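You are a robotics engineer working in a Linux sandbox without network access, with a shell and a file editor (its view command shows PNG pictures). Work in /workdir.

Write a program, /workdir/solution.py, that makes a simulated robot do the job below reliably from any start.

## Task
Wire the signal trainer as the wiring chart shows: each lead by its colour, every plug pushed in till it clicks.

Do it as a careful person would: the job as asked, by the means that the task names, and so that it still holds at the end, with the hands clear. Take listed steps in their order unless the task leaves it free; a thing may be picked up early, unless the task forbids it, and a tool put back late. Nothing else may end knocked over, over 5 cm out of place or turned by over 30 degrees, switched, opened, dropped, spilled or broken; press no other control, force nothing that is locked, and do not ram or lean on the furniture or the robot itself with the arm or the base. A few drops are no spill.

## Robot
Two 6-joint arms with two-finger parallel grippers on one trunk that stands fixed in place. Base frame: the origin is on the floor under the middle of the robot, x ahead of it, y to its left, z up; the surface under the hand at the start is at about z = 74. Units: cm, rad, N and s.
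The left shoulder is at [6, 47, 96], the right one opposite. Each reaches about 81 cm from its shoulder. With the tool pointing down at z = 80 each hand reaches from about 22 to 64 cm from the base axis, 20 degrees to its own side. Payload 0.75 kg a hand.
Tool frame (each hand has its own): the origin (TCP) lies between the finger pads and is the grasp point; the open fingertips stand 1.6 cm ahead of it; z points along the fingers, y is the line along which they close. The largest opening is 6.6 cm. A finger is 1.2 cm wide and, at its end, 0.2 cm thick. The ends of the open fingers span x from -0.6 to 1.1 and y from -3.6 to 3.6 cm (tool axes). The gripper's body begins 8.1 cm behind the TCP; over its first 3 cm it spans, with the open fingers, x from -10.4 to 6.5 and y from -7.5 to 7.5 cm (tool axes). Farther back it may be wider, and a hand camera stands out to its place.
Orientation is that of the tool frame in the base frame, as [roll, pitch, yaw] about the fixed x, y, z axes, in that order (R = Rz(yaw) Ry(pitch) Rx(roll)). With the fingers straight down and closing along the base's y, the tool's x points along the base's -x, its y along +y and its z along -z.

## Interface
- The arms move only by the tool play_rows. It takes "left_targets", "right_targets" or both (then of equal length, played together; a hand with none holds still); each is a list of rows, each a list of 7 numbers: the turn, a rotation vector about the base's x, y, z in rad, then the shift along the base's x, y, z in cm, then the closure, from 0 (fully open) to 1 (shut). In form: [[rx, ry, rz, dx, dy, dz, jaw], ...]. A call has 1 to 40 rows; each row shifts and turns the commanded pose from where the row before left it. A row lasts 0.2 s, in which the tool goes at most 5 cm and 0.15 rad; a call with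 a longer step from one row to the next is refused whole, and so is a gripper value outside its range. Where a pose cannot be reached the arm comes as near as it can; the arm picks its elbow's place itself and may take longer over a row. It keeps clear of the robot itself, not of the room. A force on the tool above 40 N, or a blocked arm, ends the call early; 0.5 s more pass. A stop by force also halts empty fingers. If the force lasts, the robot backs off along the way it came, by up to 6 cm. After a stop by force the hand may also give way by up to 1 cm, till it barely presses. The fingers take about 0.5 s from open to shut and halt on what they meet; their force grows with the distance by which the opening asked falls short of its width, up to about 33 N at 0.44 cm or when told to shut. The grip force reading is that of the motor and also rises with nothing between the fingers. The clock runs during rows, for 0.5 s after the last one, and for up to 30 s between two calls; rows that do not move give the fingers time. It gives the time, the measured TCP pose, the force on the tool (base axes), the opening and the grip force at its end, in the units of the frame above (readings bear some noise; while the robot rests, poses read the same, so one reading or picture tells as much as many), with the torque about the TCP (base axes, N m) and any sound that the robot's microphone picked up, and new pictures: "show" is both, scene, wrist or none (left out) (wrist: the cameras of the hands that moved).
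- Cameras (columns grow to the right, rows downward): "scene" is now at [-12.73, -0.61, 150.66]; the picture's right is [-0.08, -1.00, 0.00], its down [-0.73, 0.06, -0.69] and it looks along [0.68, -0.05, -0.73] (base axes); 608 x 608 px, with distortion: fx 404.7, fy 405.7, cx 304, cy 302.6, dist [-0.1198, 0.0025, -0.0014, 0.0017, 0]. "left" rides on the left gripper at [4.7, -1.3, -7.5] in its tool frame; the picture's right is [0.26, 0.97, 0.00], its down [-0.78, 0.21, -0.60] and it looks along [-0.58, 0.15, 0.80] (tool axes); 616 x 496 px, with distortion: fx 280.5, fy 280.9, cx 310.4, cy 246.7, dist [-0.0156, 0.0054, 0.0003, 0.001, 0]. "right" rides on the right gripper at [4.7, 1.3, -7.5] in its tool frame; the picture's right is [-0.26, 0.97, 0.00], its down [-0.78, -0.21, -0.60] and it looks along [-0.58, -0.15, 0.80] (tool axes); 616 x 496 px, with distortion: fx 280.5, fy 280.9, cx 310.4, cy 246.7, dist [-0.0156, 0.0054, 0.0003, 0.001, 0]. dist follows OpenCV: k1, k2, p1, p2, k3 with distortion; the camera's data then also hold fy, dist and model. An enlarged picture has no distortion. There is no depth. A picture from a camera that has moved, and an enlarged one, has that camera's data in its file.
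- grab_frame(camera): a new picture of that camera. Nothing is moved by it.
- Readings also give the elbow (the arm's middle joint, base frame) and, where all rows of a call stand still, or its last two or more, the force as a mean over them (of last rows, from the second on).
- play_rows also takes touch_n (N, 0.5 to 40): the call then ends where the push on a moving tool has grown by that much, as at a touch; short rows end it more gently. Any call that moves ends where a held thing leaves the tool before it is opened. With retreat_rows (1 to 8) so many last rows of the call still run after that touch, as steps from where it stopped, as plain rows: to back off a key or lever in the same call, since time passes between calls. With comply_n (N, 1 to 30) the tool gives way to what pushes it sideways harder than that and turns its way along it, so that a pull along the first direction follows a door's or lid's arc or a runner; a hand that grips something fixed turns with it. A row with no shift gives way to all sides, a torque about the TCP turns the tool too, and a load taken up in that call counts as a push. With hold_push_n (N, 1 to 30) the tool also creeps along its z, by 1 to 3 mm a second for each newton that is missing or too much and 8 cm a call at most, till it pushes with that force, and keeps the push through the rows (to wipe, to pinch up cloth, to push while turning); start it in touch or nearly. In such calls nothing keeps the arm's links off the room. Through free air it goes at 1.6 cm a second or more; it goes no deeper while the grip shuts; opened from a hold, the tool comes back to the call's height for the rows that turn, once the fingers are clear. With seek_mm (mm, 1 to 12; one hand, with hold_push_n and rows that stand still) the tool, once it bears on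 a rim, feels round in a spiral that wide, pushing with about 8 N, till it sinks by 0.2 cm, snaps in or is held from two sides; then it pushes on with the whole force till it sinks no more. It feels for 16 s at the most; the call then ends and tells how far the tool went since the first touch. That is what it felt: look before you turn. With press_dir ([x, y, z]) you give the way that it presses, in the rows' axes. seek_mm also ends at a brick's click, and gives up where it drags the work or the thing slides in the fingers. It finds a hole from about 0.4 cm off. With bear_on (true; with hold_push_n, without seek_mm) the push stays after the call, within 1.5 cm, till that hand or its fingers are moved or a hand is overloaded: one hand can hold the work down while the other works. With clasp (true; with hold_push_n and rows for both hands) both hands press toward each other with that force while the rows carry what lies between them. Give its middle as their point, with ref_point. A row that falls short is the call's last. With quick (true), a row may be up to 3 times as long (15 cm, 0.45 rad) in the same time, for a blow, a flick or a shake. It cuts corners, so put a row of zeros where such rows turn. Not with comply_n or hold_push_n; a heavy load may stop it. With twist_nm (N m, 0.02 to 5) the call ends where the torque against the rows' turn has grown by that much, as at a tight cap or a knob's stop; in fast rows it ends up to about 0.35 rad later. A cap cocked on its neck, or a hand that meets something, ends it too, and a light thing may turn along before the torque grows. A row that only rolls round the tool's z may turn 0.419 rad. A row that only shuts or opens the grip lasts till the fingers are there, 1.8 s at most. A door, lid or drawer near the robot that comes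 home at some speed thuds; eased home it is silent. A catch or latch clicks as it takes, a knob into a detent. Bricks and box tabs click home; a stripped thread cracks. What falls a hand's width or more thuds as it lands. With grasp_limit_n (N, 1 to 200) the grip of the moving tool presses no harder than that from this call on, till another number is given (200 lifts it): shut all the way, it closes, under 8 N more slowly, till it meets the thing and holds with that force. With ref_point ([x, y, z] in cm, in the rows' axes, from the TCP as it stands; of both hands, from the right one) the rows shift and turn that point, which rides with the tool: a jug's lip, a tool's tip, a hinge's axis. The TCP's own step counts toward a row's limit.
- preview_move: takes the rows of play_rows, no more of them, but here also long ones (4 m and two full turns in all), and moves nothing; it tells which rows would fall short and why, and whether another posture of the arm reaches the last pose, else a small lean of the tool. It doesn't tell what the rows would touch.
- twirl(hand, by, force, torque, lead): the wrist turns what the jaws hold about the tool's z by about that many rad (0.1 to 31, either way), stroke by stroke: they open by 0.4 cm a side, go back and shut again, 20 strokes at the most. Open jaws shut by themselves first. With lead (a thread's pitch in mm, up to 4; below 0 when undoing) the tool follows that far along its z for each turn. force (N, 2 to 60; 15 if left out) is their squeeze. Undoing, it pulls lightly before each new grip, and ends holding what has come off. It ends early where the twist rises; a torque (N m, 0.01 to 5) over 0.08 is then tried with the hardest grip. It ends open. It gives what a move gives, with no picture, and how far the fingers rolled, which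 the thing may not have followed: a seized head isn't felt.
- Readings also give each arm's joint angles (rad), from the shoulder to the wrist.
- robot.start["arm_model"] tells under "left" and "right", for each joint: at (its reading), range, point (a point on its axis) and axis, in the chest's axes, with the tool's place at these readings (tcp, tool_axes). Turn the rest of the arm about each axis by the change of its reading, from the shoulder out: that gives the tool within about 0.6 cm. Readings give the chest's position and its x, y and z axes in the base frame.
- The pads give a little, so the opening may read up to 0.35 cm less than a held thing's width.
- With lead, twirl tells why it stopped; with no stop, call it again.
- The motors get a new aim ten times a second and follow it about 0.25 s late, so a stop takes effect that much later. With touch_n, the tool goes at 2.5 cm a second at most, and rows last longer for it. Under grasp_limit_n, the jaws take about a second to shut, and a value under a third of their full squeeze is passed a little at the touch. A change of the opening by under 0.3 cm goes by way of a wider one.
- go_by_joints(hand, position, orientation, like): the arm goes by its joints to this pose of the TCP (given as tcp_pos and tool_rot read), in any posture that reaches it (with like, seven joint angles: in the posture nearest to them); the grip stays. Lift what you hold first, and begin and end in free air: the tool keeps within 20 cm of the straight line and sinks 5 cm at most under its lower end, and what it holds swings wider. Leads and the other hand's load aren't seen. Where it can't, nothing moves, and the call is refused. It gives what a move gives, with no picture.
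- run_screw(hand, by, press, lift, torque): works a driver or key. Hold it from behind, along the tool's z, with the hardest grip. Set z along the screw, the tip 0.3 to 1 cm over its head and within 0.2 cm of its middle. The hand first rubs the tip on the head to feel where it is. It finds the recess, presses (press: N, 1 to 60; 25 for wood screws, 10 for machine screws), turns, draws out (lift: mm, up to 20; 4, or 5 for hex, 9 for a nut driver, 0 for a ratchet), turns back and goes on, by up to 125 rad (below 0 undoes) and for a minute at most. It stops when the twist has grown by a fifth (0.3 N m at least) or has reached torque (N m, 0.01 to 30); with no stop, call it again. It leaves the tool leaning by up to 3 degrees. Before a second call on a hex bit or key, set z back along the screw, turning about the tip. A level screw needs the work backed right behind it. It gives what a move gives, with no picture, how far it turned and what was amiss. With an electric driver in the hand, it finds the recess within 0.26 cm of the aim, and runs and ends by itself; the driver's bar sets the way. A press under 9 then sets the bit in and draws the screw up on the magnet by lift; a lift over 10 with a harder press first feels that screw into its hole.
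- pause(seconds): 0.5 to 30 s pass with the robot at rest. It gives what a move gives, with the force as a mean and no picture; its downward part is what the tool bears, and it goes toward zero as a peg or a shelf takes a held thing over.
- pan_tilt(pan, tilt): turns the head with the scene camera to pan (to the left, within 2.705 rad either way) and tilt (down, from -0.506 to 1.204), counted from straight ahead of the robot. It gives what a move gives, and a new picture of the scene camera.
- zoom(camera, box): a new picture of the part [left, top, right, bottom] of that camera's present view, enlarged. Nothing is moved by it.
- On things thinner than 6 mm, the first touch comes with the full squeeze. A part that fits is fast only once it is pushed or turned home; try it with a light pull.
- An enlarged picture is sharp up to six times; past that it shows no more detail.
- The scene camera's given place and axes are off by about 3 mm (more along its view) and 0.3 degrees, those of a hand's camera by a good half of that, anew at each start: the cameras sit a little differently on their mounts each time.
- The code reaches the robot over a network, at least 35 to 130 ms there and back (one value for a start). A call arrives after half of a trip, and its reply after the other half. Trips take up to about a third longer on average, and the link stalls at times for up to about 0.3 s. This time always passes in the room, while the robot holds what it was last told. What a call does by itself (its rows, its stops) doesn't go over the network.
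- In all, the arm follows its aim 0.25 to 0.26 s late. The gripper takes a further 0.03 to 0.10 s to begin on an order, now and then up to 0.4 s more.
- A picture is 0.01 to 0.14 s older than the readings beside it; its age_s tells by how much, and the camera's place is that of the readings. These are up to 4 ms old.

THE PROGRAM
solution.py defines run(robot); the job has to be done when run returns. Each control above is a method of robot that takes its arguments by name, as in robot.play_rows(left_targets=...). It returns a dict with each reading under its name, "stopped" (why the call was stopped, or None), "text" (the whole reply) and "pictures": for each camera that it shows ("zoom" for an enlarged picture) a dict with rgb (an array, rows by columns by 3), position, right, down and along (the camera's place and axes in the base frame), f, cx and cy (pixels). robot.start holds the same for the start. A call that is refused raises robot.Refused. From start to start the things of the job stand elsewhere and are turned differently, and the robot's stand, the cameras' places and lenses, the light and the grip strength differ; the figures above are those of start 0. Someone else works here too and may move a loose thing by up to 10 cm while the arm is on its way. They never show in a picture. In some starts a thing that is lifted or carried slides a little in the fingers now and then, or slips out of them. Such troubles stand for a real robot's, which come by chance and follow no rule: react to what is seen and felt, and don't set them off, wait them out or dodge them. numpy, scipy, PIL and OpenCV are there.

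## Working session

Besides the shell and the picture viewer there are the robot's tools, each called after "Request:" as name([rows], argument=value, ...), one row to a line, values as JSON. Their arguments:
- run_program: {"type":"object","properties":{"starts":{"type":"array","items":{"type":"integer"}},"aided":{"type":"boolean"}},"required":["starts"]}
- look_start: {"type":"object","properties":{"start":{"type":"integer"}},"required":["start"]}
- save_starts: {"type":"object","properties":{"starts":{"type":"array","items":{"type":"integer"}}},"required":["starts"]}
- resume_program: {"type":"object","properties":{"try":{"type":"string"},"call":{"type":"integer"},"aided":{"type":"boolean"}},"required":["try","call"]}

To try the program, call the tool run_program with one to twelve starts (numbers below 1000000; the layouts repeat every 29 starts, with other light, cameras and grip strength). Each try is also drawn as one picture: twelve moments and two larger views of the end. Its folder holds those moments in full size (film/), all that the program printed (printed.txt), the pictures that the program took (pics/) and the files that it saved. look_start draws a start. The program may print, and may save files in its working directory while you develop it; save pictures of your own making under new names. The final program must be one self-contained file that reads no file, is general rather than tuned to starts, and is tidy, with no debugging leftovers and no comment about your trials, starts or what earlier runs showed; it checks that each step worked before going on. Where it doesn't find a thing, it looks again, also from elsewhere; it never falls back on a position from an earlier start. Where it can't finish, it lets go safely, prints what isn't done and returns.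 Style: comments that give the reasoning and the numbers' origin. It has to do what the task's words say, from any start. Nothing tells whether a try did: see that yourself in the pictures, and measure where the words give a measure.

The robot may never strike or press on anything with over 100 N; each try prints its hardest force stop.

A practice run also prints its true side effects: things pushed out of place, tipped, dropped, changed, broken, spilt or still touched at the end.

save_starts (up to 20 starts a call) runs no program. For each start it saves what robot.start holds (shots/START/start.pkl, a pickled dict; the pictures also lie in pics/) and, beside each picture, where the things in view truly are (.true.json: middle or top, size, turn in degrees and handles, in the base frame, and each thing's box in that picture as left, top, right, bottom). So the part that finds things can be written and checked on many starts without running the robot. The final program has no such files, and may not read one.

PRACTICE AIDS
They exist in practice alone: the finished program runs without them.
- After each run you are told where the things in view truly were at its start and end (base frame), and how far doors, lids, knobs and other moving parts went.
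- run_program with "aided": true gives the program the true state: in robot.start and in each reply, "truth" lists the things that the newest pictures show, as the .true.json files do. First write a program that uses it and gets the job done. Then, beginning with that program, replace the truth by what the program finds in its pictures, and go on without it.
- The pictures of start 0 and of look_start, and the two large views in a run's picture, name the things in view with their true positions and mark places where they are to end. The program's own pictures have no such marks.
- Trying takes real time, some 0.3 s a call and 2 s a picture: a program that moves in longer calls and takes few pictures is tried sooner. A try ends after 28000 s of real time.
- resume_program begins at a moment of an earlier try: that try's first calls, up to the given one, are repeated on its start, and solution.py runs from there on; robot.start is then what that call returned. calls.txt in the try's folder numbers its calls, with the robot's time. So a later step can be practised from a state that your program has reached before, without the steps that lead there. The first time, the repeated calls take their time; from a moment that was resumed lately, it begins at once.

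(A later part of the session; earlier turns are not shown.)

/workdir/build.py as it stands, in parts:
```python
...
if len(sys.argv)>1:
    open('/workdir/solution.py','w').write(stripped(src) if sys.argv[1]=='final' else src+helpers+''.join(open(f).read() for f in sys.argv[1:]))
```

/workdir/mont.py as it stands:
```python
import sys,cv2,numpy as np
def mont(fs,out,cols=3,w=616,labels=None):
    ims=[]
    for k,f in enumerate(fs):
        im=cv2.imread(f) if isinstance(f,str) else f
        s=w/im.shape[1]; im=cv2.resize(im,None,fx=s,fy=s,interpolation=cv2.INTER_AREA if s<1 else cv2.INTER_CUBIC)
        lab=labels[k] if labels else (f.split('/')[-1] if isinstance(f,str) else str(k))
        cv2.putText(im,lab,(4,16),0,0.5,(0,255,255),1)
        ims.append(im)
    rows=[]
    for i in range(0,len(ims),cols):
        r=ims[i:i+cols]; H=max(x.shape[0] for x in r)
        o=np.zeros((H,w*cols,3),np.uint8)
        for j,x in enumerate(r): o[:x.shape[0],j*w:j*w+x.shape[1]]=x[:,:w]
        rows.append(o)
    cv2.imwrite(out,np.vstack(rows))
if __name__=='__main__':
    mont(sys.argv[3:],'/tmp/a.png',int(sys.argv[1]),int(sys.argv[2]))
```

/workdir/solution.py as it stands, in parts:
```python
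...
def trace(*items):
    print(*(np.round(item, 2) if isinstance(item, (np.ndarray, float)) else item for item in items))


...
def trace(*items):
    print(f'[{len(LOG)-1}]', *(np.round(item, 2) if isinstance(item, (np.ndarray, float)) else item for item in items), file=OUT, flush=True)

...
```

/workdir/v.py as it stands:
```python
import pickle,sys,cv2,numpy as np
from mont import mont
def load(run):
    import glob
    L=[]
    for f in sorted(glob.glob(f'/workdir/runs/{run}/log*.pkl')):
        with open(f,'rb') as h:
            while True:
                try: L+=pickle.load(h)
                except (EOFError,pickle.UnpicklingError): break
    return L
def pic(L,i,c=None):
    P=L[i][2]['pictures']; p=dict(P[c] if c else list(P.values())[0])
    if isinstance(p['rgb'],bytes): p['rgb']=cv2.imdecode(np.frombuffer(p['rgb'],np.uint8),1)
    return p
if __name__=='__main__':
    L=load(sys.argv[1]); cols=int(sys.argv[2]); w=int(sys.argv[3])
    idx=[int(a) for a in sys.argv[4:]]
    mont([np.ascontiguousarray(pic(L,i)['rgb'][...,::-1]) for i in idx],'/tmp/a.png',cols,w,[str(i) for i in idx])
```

Request:
run_program(starts=[101,102,103,104,105,106,107,115], aided=true)

```text
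start 101: the simulator could not run this start; take another

start 102: the program ran to its end; ended at 743 s after 501 calls; force stops 0; side effects: patch black a on the floor; patch black b on the floor; picture: runs/020_start102/film.png
truly, at the start (base frame, cm): yellow lead middle [30.5, 0.4, 74.3]; yellow plug middle [26.0, 21.8, 74.6], turned 13.0 degrees; yellow plug middle [31.9, -21.4, 74.6], turned -53.0 degrees; black lead middle [29.1, 14.4, 74.4]; black plug middle [33.1, 35.4, 74.6], turned -137.0 degrees; black plug middle [27.4, -6.4, 74.6], turned -163.0 degrees; red lead middle [37.4, 2.2, 74.3]; red plug middle [37.2, 24.2, 74.6], turned -93.0 degrees; red plug middle [37.3, -19.8, 74.6], turned -51.0 degrees; green lead middle [45.7, 12.7, 74.3]; green plug middle [51.4, 34.0, 74.6], turned 94.0 degrees; green plug middle [39.8, -8.5, 74.6], turned -64.0 degrees; blue lead middle [49.3, 4.3, 74.3]; blue plug middle [48.5, 26.3, 74.7], turned -89.0 degrees; blue plug middle [49.7, -17.6, 74.6], turned -27.0 degrees; solenoid coil middle [37.7, -34.8, 76.1], turned -93.0 degrees
truly, at the end (base frame, cm): yellow lead middle [40.7, 16.6, 75.9]; yellow plug middle [52.5, 14.3, 77.6], turned 87.0 degrees; yellow plug middle [52.5, 20.7, 77.6], turned 90.0 degrees; red lead middle [42.0, 20.8, 76.2]; red plug middle [52.5, 9.8, 77.6], turned -89.0 degrees; red plug middle [52.5, 33.1, 77.6], turned -89.0 degrees; green lead middle [41.9, -11.0, 75.6]; green plug middle [52.5, 0.5, 77.6], turned 90.0 degrees; green plug middle [52.5, -21.1, 77.6], turned 84.0 degrees; blue lead middle [41.8, 15.3, 75.7]; blue plug middle [52.5, 5.3, 77.6], turned -89.0 degrees; blue plug middle [52.5, 26.9, 77.6], turned -90.0 degrees; silencer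 middle [32.0, -50.5, 77.4], turned 90.0 degrees; solenoid coil middle [37.7, -40.8, 76.1], turned -86.0 degrees; blue elbow middle [31.4, -55.0, 76.4], turned -90.0 degrees; solenoid coil middle [37.7, -34.8, 76.1], turned -93.0 degrees
truly, parts that move: flat card box lid flap turns from 90 (shut) to 0 (open) degrees: 0 at the start, 0 to 0 on the way, 0 at the end
Setback: the right hand was stopped: the held thing left the tool.
Setback: the right hand was stopped: the held thing left the tool.
Setback: the right hand was stopped: the held thing left the tool.
Giving up: no plug is in reach.
Not done: these leads still have a plug out: black.

start 103: the simulator could not run this start; take another

start 104: the program ran to its end; ended at 754 s after 520 calls; force stops 0; side effects: none; picture: runs/020_start104/film.png
truly, at the start (base frame, cm): yellow lead middle [26.0, -3.8, 74.3]; yellow plug middle [26.6, 18.2, 74.6], turned -51.0 degrees; yellow plug middle [25.1, -25.8, 74.6], turned -54.0 degrees; black lead middle [30.6, 5.1, 74.3]; black plug middle [27.8, 27.0, 74.6], turned -56.0 degrees; black plug middle [33.1, -16.7, 74.6], turned -53.0 degrees; red lead middle [35.8, 5.6, 74.3]; red plug middle [33.5, 27.5, 74.6], turned -88.0 degrees; red plug middle [37.6, -16.3, 74.6], turned -46.0 degrees; green lead middle [41.6, 11.3, 74.3]; green plug middle [39.8, 33.2, 74.6], turned -59.0 degrees; green plug middle [43.0, -10.7, 74.6], turned -56.0 degrees; blue lead middle [52.3, 9.9, 74.3]; blue plug middle [51.8, 31.9, 74.6], turned -61.0 degrees; blue plug middle [52.4, -12.1, 74.6], turned -66.0 degrees; flat card box lid flap middle [40.5, 42.2, 74.1], turned to 0.0 degrees (shut 90.0, open 0.0)
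truly, at the end (base frame, cm): yellow lead middle [40.8, 11.0, 75.8]; yellow plug middle [52.5, 9.3, 77.6], turned -89.0 degrees; yellow plug middle [52.5, 15.7, 77.6], turned -83.0 degrees; black lead middle [41.8, -19.8, 76.3]; black plug middle [52.5, -19.9, 77.6], turned 81.0 degrees; black plug middle [52.4, -13.5, 77.6], turned -90.0 degrees; red lead middle [42.1, 15.8, 75.7]; red plug middle [52.5, 4.8, 77.6], turned -90.0 degrees; red plug middle [52.5, 28.1, 77.6], turned -90.0 degrees; green lead middle [41.7, -15.9, 75.7]; green plug middle [52.5, -26.1, 77.6], turned -94.0 degrees; green plug middle [52.4, -4.5, 77.6], turned -89.0 degrees; blue lead middle [41.8, 10.5, 75.7]; blue plug middle [52.5, 0.3, 77.6], turned -90.0 degrees; blue plug middle [52.5, 21.9, 77.6], turned -88.0 degrees; solenoid coil middle [37.7, -39.8, 76.1], turned -93.0 degrees
truly, parts that move: flat card box lid flap turns from 90 (shut) to 0 (open) degrees: 0 at the start, 0 to 0 on the way, 0 at the end; flat card box right lid wing turns from 90 (shut) to 0 (open) degrees: 0 at the start, 0 to 0 on the way, 0 at the end
Setback: the right hand was stopped: the held thing left the tool.
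All leads are wired.

start 105: the simulator could not run this start; take another

start 106: the program ran to its end; ended at 936 s after 579 calls; force stops 0; side effects: none; picture: runs/020_start106/film.png
truly, at the start (base frame, cm): yellow lead middle [27.2, -4.3, 74.3]; yellow plug middle [26.5, 17.7, 74.6], turned -48.0 degrees; yellow plug middle [27.5, -26.3, 74.6], turned -51.0 degrees; black lead middle [30.7, 1.4, 74.3]; black plug middle [30.1, 23.4, 74.6], turned -62.0 degrees; black plug middle [31.0, -20.6, 74.6], turned -59.0 degrees; red lead middle [37.1, -6.3, 74.3]; red plug middle [39.6, 15.6, 74.6], turned -100.0 degrees; red plug middle [34.2, -28.1, 74.6], turned -58.0 degrees; green lead middle [52.4, 7.4, 74.3]; green plug middle [52.2, 29.4, 74.6], turned -63.0 degrees; green plug middle [52.4, -14.6, 74.6], turned -60.0 degrees; blue lead middle [46.9, 11.3, 74.3]; blue plug middle [44.3, 33.2, 74.6], turned -56.0 degrees; blue plug middle [49.1, -10.5, 74.6], turned -60.0 degrees; flat card box lid flap middle [40.5, 42.2, 74.1], turned to 0.0 degrees (shut 90.0, open 0.0)
truly, at the end (base frame, cm): yellow lead middle [40.8, 10.9, 76.0]; yellow plug middle [52.5, 9.3, 77.6], turned -88.0 degrees; yellow plug middle [52.5, 15.7, 77.6], turned 90.0 degrees; black lead middle [40.7, -17.4, 75.8]; black plug middle [52.5, -19.9, 77.6], turned -103.0 degrees; black plug middle [52.5, -13.5, 77.6], turned -90.0 degrees; red lead middle [42.1, 15.7, 75.7]; red plug middle [52.5, 4.8, 77.6], turned -89.0 degrees; red plug middle [52.5, 28.1, 77.6], turned -90.0 degrees; green lead middle [41.7, -15.9, 75.7]; green plug middle [52.5, -26.1, 77.6], turned -90.0 degrees; green plug middle [52.4, -4.5, 77.6], turned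 -89.0 degrees; blue lead middle [41.7, 11.3, 76.5]; blue plug middle [52.5, 0.3, 77.6], turned -91.0 degrees; blue plug middle [52.5, 21.9, 77.6], turned -90.0 degrees; solenoid coil middle [37.7, -39.8, 76.1], turned -93.0 degrees
truly, parts that move: flat card box lid flap turns from 90 (shut) to 0 (open) degrees: 0 at the start, 0 to 0 on the way, -0 at the end; flat card box right lid wing turns from 90 (shut) to 0 (open) degrees: 0 at the start, 0 to 0 on the way, 0 at the end
Setback: the left hand was stopped: the held thing left the tool.
Setback: the green plug is not where the head saw it.
Setback: the red plug is not where the head saw it.
Setback: the left hand was stopped: the held thing left the tool.
All leads are wired.

start 107: the simulator could not run this start; take another

start 115: the simulator could not run this start; take another
```

```bash
cd /workdir; ls -d runs/020*; for r in runs/020_*; do echo "== $r: $(ls $r | tr '\n' ' ')"; grep -E "FAULT|SETBACK|HEARD|missed|CRASH|Error" $r/trace.txt | cut -c1-160; tail -1 $r/trace.txt | cut -c1-160; done; ls -d runs/017* runs/018*
```

```text
runs/020_start101
runs/020_start102
runs/020_start103
runs/020_start104
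runs/020_start105
runs/020_start106
runs/020_start107
runs/020_start115
== runs/020_start101: log00.pkl log01.pkl log02.pkl pics printed.txt solution.py trace.txt 
[11] FAULT moved [ 0.84 -4.89  0.  ]
[13] SETBACK the blue plug is not where the head saw it
[35] FAULT slide [-0.07  0.   -0.24  0.   -0.13  0.  ]
[83] FAULT slide [ 0.15  0.   -0.24  0.   -0.02  0.  ]
[205] FAULT moved [-2.9   5.69  0.  ]
[207] SETBACK the green plug is not where the head saw it
[230] SETBACK the right hand was stopped: stopped in row 16 (right hand): the force on the tool passed its limit at 40 N (the readings are from after the stop);
[268] SETBACK the right hand was stopped: stopped in row 12 (right hand): the force on the tool passed its limit at 40 N (the readings are from after the stop);
[297] FAULT drop at [ 38.55  32.04 120.44]
[298] HEARD thud
[299] SETBACK the left hand was stopped: the held thing left the tool
[418] SETBACK the right hand was stopped: stopped in row 4 (right hand): the arm was blocked; the commanded pose is now the measured one
[543] SETBACK the right hand was stopped: stopped in row 11 (right hand): the force on the tool passed its limit at 40 N (the readings are from after the stop);
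[579]   found [-0.1  -0.05  0.07 -0.02 -0.09 -0.11] tip [-2.35  0.16  1.27]
== runs/020_start102: calls.txt film film.png log00.pkl log01.pkl log02.pkl pics printed.txt solution.py trace.txt 
[29] FAULT slide [-0.38  0.    0.05  0.    0.13  0.  ]
[124] HEARD thud, thud
[242] FAULT drop at [ 45.67 -20.01 112.4 ]
[243] HEARD thud
[244] SETBACK the right hand was stopped: the held thing left the tool
[268] FAULT drop at [45.3  -9.72 96.06]
[269] HEARD thud
[270] SETBACK the right hand was stopped: the held thing left the tool
[293] FAULT drop at [ 45.82 -25.69 118.21]
[294] HEARD thud
[295] SETBACK the right hand was stopped: the held thing left the tool
[411] FAULT slide [-0.2   0.   -0.21  0.   -0.18  0.  ]
[500]   travel right [ 30. -42. 100.] [-6.25]
== runs/020_start103: log00.pkl log01.pkl log02.pkl log03.pkl pics printed.txt solution.py trace.txt 
[27] FAULT slide [ 0.17  0.   -0.02  0.   -0.17  0.  ]
[28] FAULT slide [-0.37  0.   -0.1   0.    0.04  0.  ]
[98] FAULT slide [0.34 0.   0.23 0.   0.09 0.  ]
[121] FAULT moved [-1.22 -5.85  0.  ]
[123] SETBACK the black plug is not where the head saw it
[144] FAULT drop at [ 42.56 -39.63  77.66]
[146] SETBACK the right hand was stopped: the held thing left the tool
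[169] FAULT drop at [ 45.63 -11.42  95.67]
[170] HEARD thud
[171] SETBACK the right hand was stopped: the held thing left the tool
[339] FAULT moved [ 0.17 -4.45  0.  ]
[341] SETBACK the green plug is not where the head saw it
[369] SETBACK the socket does not show where it should
[398] FAULT slide [-0.09  0.   -0.28  0.   -0.17  0.  ]
[442] FAULT drop at [34.61 10.54 81.81]
[444] SETBACK the left hand was stopped: the held thing left the tool
[467] FAULT drop at [ 34.64  14.53 122.23]
[468] HEARD thud
[469] SETBACK the left hand was stopped: the held thing left the tool
[491] FAULT slide [0.19 0.   0.04 0.   0.08 0.  ]
[516] FAULT slide [-0.12  0.    0.22  0.    0.03  0.  ]
[517]   missed [-0.05 -0.77 -0.59]
[638]   travel left [47.69 -0.07 83.08] [-3.42]
== runs/020_start104: calls.txt film film.png log00.pkl log01.pkl log02.pkl pics printed.txt solution.py trace.txt 
[124] FAULT slide [-0.37  0.    0.18  0.   -0.11  0.  ]
[213] FAULT slide [-0.11  0.   -0.24  0.   -0.17  0.  ]
[308] FAULT drop at [ 34.47 -19.47 126.79]
[309] HEARD thud
[310] SETBACK the right hand was stopped: the held thing left the tool
[315] FAULT moved [0.81 1.57 0.  ]
[331] FAULT slide [ 0.1   0.    0.12  0.   -0.2   0.  ]
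[379] FAULT slide [ 0.25  0.    0.03  0.   -0.06  0.  ]
[402] FAULT moved [-2.69 -0.68  0.  ]
[419] FAULT slide [-0.04  0.   -0.18  0.   -0.12  0.  ]
[520]   seated 9 black 999999999999999000
== runs/020_start105: log00.pkl log01.pkl log02.pkl log03.pkl pics printed.txt solution.py trace.txt 
[115] FAULT drop at [ 41.97 -25.48  78.76]
[117] SETBACK the right hand was stopped: the held thing left the tool
[138] FAULT slide [-0.32  0.    0.15  0.   -0.1   0.  ]
[140] FAULT slide [-0.18  0.    0.04  0.    0.06  0.  ]
[169] FAULT moved [-2.35  0.18  0.  ]
[259] SETBACK the left hand was stopped: stopped in row 10 (left hand): the force on the tool passed its limit at 40 N (the readings are from after the stop); t
[283] FAULT slide [-0.23  0.    0.26  0.   -0.1   0.  ]
[286] FAULT drop at [ 36.88  18.67 126.2 ]
[287] HEARD thud
[288] SETBACK the left hand was stopped: the held thing left the tool
[381] FAULT slide [-0.24  0.    0.04  0.   -0.05  0.  ]
[383] FAULT slide [-0.06  0.    0.15  0.    0.09  0.  ]
[421] FAULT drop at [31.95 -4.95 79.98]
[423] SETBACK the right hand was stopped: the held thing left the tool
[428] FAULT moved [0.69 0.71 0.  ]
[644]   disc [-0.02 -0.01  0.  ] 0.92 tip [-0.41 -0.1   0.27] [ 4.9 -0.2  0. ]
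== runs/020_start106: calls.txt film film.png log00.pkl log01.pkl log02.pkl pics printed.txt solution.py trace.txt 
[29] FAULT drop at [ 39.    34.72 121.64]
[30] HEARD thud
[31] SETBACK the left hand was stopped: the held thing left the tool
[63] FAULT moved [-1.34  4.52  0.  ]
[65] SETBACK the green plug is not where the head saw it
[208] FAULT moved [-1.59  6.48  0.  ]
[210] SETBACK the red plug is not where the head saw it
[363] FAULT slide [-0.3   0.   -0.22  0.   -0.02  0.  ]
[447] FAULT slide [-0.36  0.    0.12  0.   -0.12  0.  ]
[476] FAULT drop at [ 39.05  24.54 100.38]
[477] HEARD thud
[478] SETBACK the left hand was stopped: the held thing left the tool
[579]   seated 1 blue 999999999999994000
== runs/020_start107: log00.pkl log01.pkl log02.pkl pics printed.txt solution.py trace.txt 
[53] FAULT slide [-0.    0.   -0.26  0.    0.06  0.  ]
[139] FAULT slide [ 0.28  0.   -0.02  0.    0.17  0.  ]
[229] FAULT slide [-0.37  0.   -0.19  0.    0.01  0.  ]
[231] FAULT drop at [ 41.2   33.47 116.34]
[232] HEARD thud
[233] SETBACK the left hand was stopped: the held thing left the tool
[256] FAULT slide [-0.16  0.    0.02  0.    0.01  0.  ]
[296] FAULT slide [-0.31  0.   -0.08  0.    0.19  0.  ]
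[307] FAULT moved [-4.92 -3.07  0.  ]
[309] SETBACK the yellow plug is not where the head saw it
[329] FAULT slide [ 0.05  0.   -0.29  0.    0.16  0.  ]
[448] FAULT slide [0.27 0.   0.08 0.   0.16 0.  ]
[521] FAULT moved [-2.9  -4.44  0.  ]
[523] SETBACK the green plug is not where the head saw it
[589]   ask [ 0.6 -0.   0.1  3. ] [0.68 0.01 0.06] [-14.2  -6.9   1.2] 
== runs/020_start115: log00.pkl log01.pkl log02.pkl log03.pkl pics printed.txt solution.py trace.txt 
[28] FAULT slide [0.13 0.   0.1  0.   0.02 0.  ]
[30] FAULT slide [0.4  0.   0.29 0.   0.15 0.  ]
[114] FAULT slide [ 0.13  0.   -0.2   0.    0.11  0.  ]
[192] FAULT slide [ 0.04  0.   -0.29  0.    0.13  0.  ]
[233] FAULT drop at [ 38.44 -20.07 106.41]
[234] HEARD thud
[235] SETBACK the right hand was stopped: the held thing left the tool
[286] FAULT moved [-4.59  4.41  0.  ]
[288] SETBACK the black plug is not where the head saw it
[293] FAULT moved [-2.29  2.16  0.  ]
[353] FAULT slide [ 0.03  0.   -0.    0.    0.03  0.  ]
[360] SETBACK the socket does not show where it should
[397] SETBACK the socket does not show where it should
[427] FAULT slide [ 0.09  0.   -0.02  0.   -0.2   0.  ]
[430] FAULT drop at [37.73  0.5  93.56]
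[431] HEARD thud
[432] SETBACK the right hand was stopped: the held thing left the tool
[455] FAULT slide [-0.28  0.    0.06  0.    0.2   0.  ]
[478] FAULT drop at [51.59  1.01 78.23]
[575] FAULT slide [-0.22  0.    0.05  0.   -0.08  0.  ]
[628]   disc [-0.   -0.29  0.17] 1.0 tip [-1.32  0.12  0.6 ] [ 4.2 -0.1 -0.1]
runs/017_start1
runs/017_start10
runs/017_start11
runs/017_start12
runs/017_start14
runs/017_start15
runs/017_start16
runs/017_start17
runs/017_start18
runs/017_start6
runs/017_start8
runs/017_start9
runs/018_start44
runs/018_start45
runs/018_start46
runs/018_start48
runs/018_start49
runs/018_start50
runs/018_start51
runs/018_start52
runs/018_start53
runs/018_start54
runs/018_start55
runs/018_start56
```

```bash
cd /workdir && cat > t42.py <<'E'
from v import *
import glob,os,time
for r in sorted(sum((glob.glob('runs/'+g) for g in sys.argv[1:]),[])):
    try: L=load(r[5:])
    except Exception as e: print(r,e); continue
    if not L: print(r,'no log'); continue
    t=[l[2]['time_s'] for l in L if 'time_s' in l[2]]
    npic=sum(len(l[2].get('pictures',{})) for l in L)
    t0=os.path.getmtime(r+'/solution.py'); t1=os.path.getmtime(r+'/trace.txt')
    print(r[5:],'done' if os.path.exists(r+'/film.png') else 'DIED','calls',len(L)-1,'sim',t[-1],'pics',npic,'real %.0f'%(t1-t0),time.strftime('%H:%M:%S',time.gmtime(t1)),L[-1][0],'| printed:',open(r+'/printed.txt').read()[-100:].replace('\n',' / ') if not os.path.exists(r+'/film.png') else '')
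E
python3 t42.py '017*' '018*' '019*' '020*'
```

```text
017_start1 done calls 424 sim 722.1 pics 128 real 2880 21:15:44 zoom | printed: 
017_start10 done calls 428 sim 839.2 pics 126 real 2950 21:18:01 zoom | printed: 
017_start11 done calls 430 sim 771.1 pics 126 real 2912 21:16:52 zoom | printed: 
017_start12 done calls 434 sim 821.0 pics 126 real 2967 21:17:08 zoom | printed: 
017_start14 done calls 429 sim 745.5 pics 126 real 2840 21:16:05 zoom | printed: 
runs/017_start15 no log
017_start16 done calls 802 sim 1635.9 pics 179 real 4166 21:37:38 zoom | printed: 
runs/017_start17 no log
017_start18 done calls 533 sim 1042.5 pics 146 real 3247 21:22:56 zoom | printed: 
017_start6 done calls 458 sim 864.7 pics 130 real 3035 21:18:53 zoom | printed: 
017_start8 done calls 465 sim 861.9 pics 138 real 3053 21:19:44 zoom | printed: 
017_start9 done calls 545 sim 1010.4 pics 148 real 3230 21:22:06 zoom | printed: 
018_start44 done calls 527 sim 1192.2 pics 149 real 4075 22:56:56 zoom | printed: 
018_start45 done calls 474 sim 1058.3 pics 141 real 3850 22:52:35 zoom | printed: 
018_start46 done calls 432 sim 903.0 pics 133 real 3351 22:44:44 zoom | printed: 
018_start48 done calls 492 sim 1047.4 pics 140 real 3790 22:52:47 zoom | printed: 
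018_start49 done calls 515 sim 1181.4 pics 148 real 4051 22:55:54 zoom | printed: 
runs/018_start50 no log
018_start51 done calls 515 sim 1159.3 pics 152 real 3994 22:55:33 zoom | printed: 
018_start52 done calls 414 sim 875.7 pics 132 real 3283 22:44:21 zoom | printed: 
018_start53 done calls 465 sim 1043.5 pics 142 real 3721 22:51:31 zoom | printed: 
018_start54 done calls 470 sim 1127.6 pics 146 real 3863 22:53:22 zoom | printed: 
runs/018_start55 no log
runs/018_start56 no log
019_start58 done calls 487 sim 728.6 pics 140 real 1800 00:04:32 zoom | printed: 
019_start60 done calls 447 sim 672.1 pics 132 real 1574 00:01:44 zoom | printed: 
019_start61 done calls 575 sim 867.3 pics 148 real 1950 00:06:55 zoom | printed: 
019_start62 done calls 490 sim 748.0 pics 140 real 1718 00:04:54 zoom | printed: 
019_start63 done calls 488 sim 754.2 pics 136 real 1754 00:04:36 zoom | printed: 
019_start65 done calls 490 sim 697.1 pics 138 real 1748 00:03:41 zoom | printed: 
019_start71 done calls 458 sim 683.7 pics 136 real 1691 00:02:41 zoom | printed: 
019_start79 done calls 484 sim 725.2 pics 136 real 1682 00:03:26 zoom | printed: 
019_start84 done calls 518 sim 784.2 pics 140 real 1787 00:06:08 zoom | printed: 
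019_start85 done calls 477 sim 695.5 pics 136 real 1631 00:02:37 zoom | printed: 
020_start101 DIED calls 579 sim 922.5 pics 157 real 2265 00:51:20 zoom | printed: s limit at 40 N (the readings are from after the stop); the commanded pose is now the measured one. / 
020_start102 done calls 501 sim 742.9 pics 140 real 1718 00:42:20 play_rows | printed: 
020_start103 DIED calls 638 sim 986.5 pics 167 real 2315 00:51:24 play_rows | printed: ed: the held thing left the tool. / Setback: the left hand was stopped: the held thing left the tool. / 
020_start104 done calls 520 sim 753.5 pics 144 real 1807 00:42:59 zoom | printed: 
020_start105 DIED calls 644 sim 1011.5 pics 167 real 2256 00:51:17 zoom | printed: d: the held thing left the tool. / Setback: the right hand was stopped: the held thing left the tool. / 
020_start106 done calls 579 sim 935.6 pics 161 real 2135 00:48:27 zoom | printed: 
020_start107 DIED calls 589 sim 969.4 pics 158 real 2263 00:51:23 play_rows | printed: the yellow plug is not where the head saw it. / Setback: the green plug is not where the head saw it. / 
020_start115 DIED calls 628 sim 973.8 pics 170 real 2306 00:51:17 zoom | printed: t does not show where it should. / Setback: the right hand was stopped: the held thing left the tool. / 
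```

```bash
cd /workdir && for r in 017_start15 017_start17 018_start50 018_start55 018_start56; do echo $r $(date -u -r runs/$r/solution.py +%T) $(date -u -r runs/$r/trace.txt +%T) $(tail -1 runs/$r/trace.txt | cut -c1-60); done; dmesg 2>/dev/null | tail -5; grep -E "PLAN|PLUGS|FAULT|SETBACK|HEARD" runs/020_start102/trace.txt | cut -c1-200 | sed -n '1,60p'; python3 sc.py 3 020_start102:2,3,5,6,7,8
```

```text
017_start15 20:27:44 21:08:41 [348] travel left [47.43 15.41 84.67] [-3.56]
017_start17 20:27:44 20:46:45 [324] socket [ 0.91 0.02 -0.28 -1.74 -1.72 1.29]
018_start50 21:48:20 22:19:04 [285] disc [-0.09 0.15 -0.02] 0.99 tip [-1. 0.25 0.58
018_start55 21:48:25 22:10:17 [257] PLUGS red:0.92(48 -38 -90),0.89(31 -3 160) blue:0.80(3
018_start56 21:49:37 22:19:31 [254] seated 10 green 999999999999990000
[11] PLUGS red:0.95(38 -19 -90),0.94(38 24 90) blue:0.97(51 -17 -90),0.93(50 26 90) yellow:0.94(33 -21 -90),0.92(27 22 100) green:0.88(41 -8 -110),0.87(52 34 80) black:0.78(28 -6 -70),0.69(34 36 90)
[11] PLAN Direct blue [49.62 26.5  74.65] 90.0 left [1.   0.49 0.17 0.   0.  ] cost 1.22 5 0.26
[29] FAULT slide [-0.38  0.    0.05  0.    0.13  0.  ]
[55] PLUGS red:0.95(38 -19 -90),0.85(38 24 90) blue:0.93(43 32 40) yellow:0.93(33 -21 -90),0.93(27 22 100) green:0.88(52 34 80),0.88(41 -8 -110) black:0.77(28 -6 -70),0.69(34 36 90)
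[55] PLAN Direct blue [43.   32.   74.65] 40.0 left [1.   0.49 0.   0.   0.  ] cost 0.51 1 -0.17
[105] PLUGS red:0.95(38 -19 -90),0.94(38 24 90) yellow:0.94(33 -21 -90),0.93(27 22 100) green:0.88(41 -8 -110),0.87(52 34 80) black:0.77(28 -6 -70),0.72(34 36 90)
[105] PLAN Direct yellow [26.88 21.75 74.65] 100.0 left [1.   0.49 0.   0.   0.  ] cost 0.25 3 0.0
[124] HEARD thud, thud
[153] PLUGS red:0.95(38 -19 -90),0.94(38 24 90) yellow:0.90(45 34 30) green:0.88(52 34 80),0.88(41 -8 -110) black:
[153] PLAN Direct yellow [45.12 34.25 74.65] 30.0 left [ 1.    0.49 -0.17  0.    0.  ] cost 0.45 2 -0.09
[197] PLUGS red:0.95(38 -19 -90),0.94(38 24 90) green:0.88(52 34 80),0.87(41 -8 -110) black:
[197] PLAN Relay green [40.88 -8.   74.65] -110.0 right [ 1.   -0.26  0.    0.    0.  ] cost 2.76 [ 44.28 -16.77  74.65] -34.2 0.0
[224] PLUGS red:0.95(38 -19 -90),0.94(38 24 90) green:0.87(45 -18 -50),0.76(48 22 70) black:
[224] PLAN Direct green [ 45.25 -17.62  74.65] -50.0 right [1.   0.49 0.   0.   0.  ] cost 1.49 6 -0.35
[242] FAULT drop at [ 45.67 -20.01 112.4 ]
[243] HEARD thud
[244] SETBACK the right hand was stopped: the held thing left the tool
[249] PLUGS red:0.94(38 24 90),0.87(38 -19 -90) green:0.92(44 -23 70),0.91(42 -14 30) black:
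[249] PLAN Direct green [ 42.38 -14.12  74.65] 30.0 right [1.   0.49 0.17 0.   0.  ] cost 2.49 6 -0.35
[268] FAULT drop at [45.3  -9.72 96.06]
[269] HEARD thud
[270] SETBACK the right hand was stopped: the held thing left the tool
[275] PLUGS red:0.93(38 24 90),0.93(38 -20 -90) green:0.91(47 -26 -10),0.77(47 6 50) black:
[275] PLAN Direct green [ 46.88 -26.25  74.65] -10.0 right [1.   0.49 0.17 0.   0.  ] cost 1.86 6 -0.35
[293] FAULT drop at [ 45.82 -25.69 118.21]
[294] HEARD thud
[295] SETBACK the right hand was stopped: the held thing left the tool
[300] PLUGS red:0.93(38 24 90),0.82(38 -20 -90) green:0.87(39 -27 -10),0.83(42 -25 -60) black:
[300] PLAN Direct green [ 38.88 -26.88  74.65] -10.0 right [1.   0.49 0.17 0.   0.  ] cost 2.05 6 -0.35
[347] PLUGS red:0.92(38 24 90),0.92(38 -20 -90) green:0.82(34 -25 -60) black:
[347] PLAN Direct green [ 33.75 -24.62  74.65] -60.0 right [1.   0.49 0.   0.   0.  ] cost 0.13 10 0.09
[392] PLUGS red:0.93(38 24 90),0.83(38 -20 -90) black:
[392] PLAN Direct red [38.12 24.38 74.65] 90.0 left [1.   0.49 0.   0.   0.  ] cost 0.88 4 0.09
[411] FAULT slide [-0.2   0.   -0.21  0.   -0.18  0.  ]
[440] PLUGS red:0.94(33 29 50) black:0.37(44 -56 -80)
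[440] PLAN Direct red [32.75 28.62 74.65] 50.0 left [1.   0.49 0.   0.   0.  ] cost 0.75 0 -0.26
[483] PLUGS black:
```

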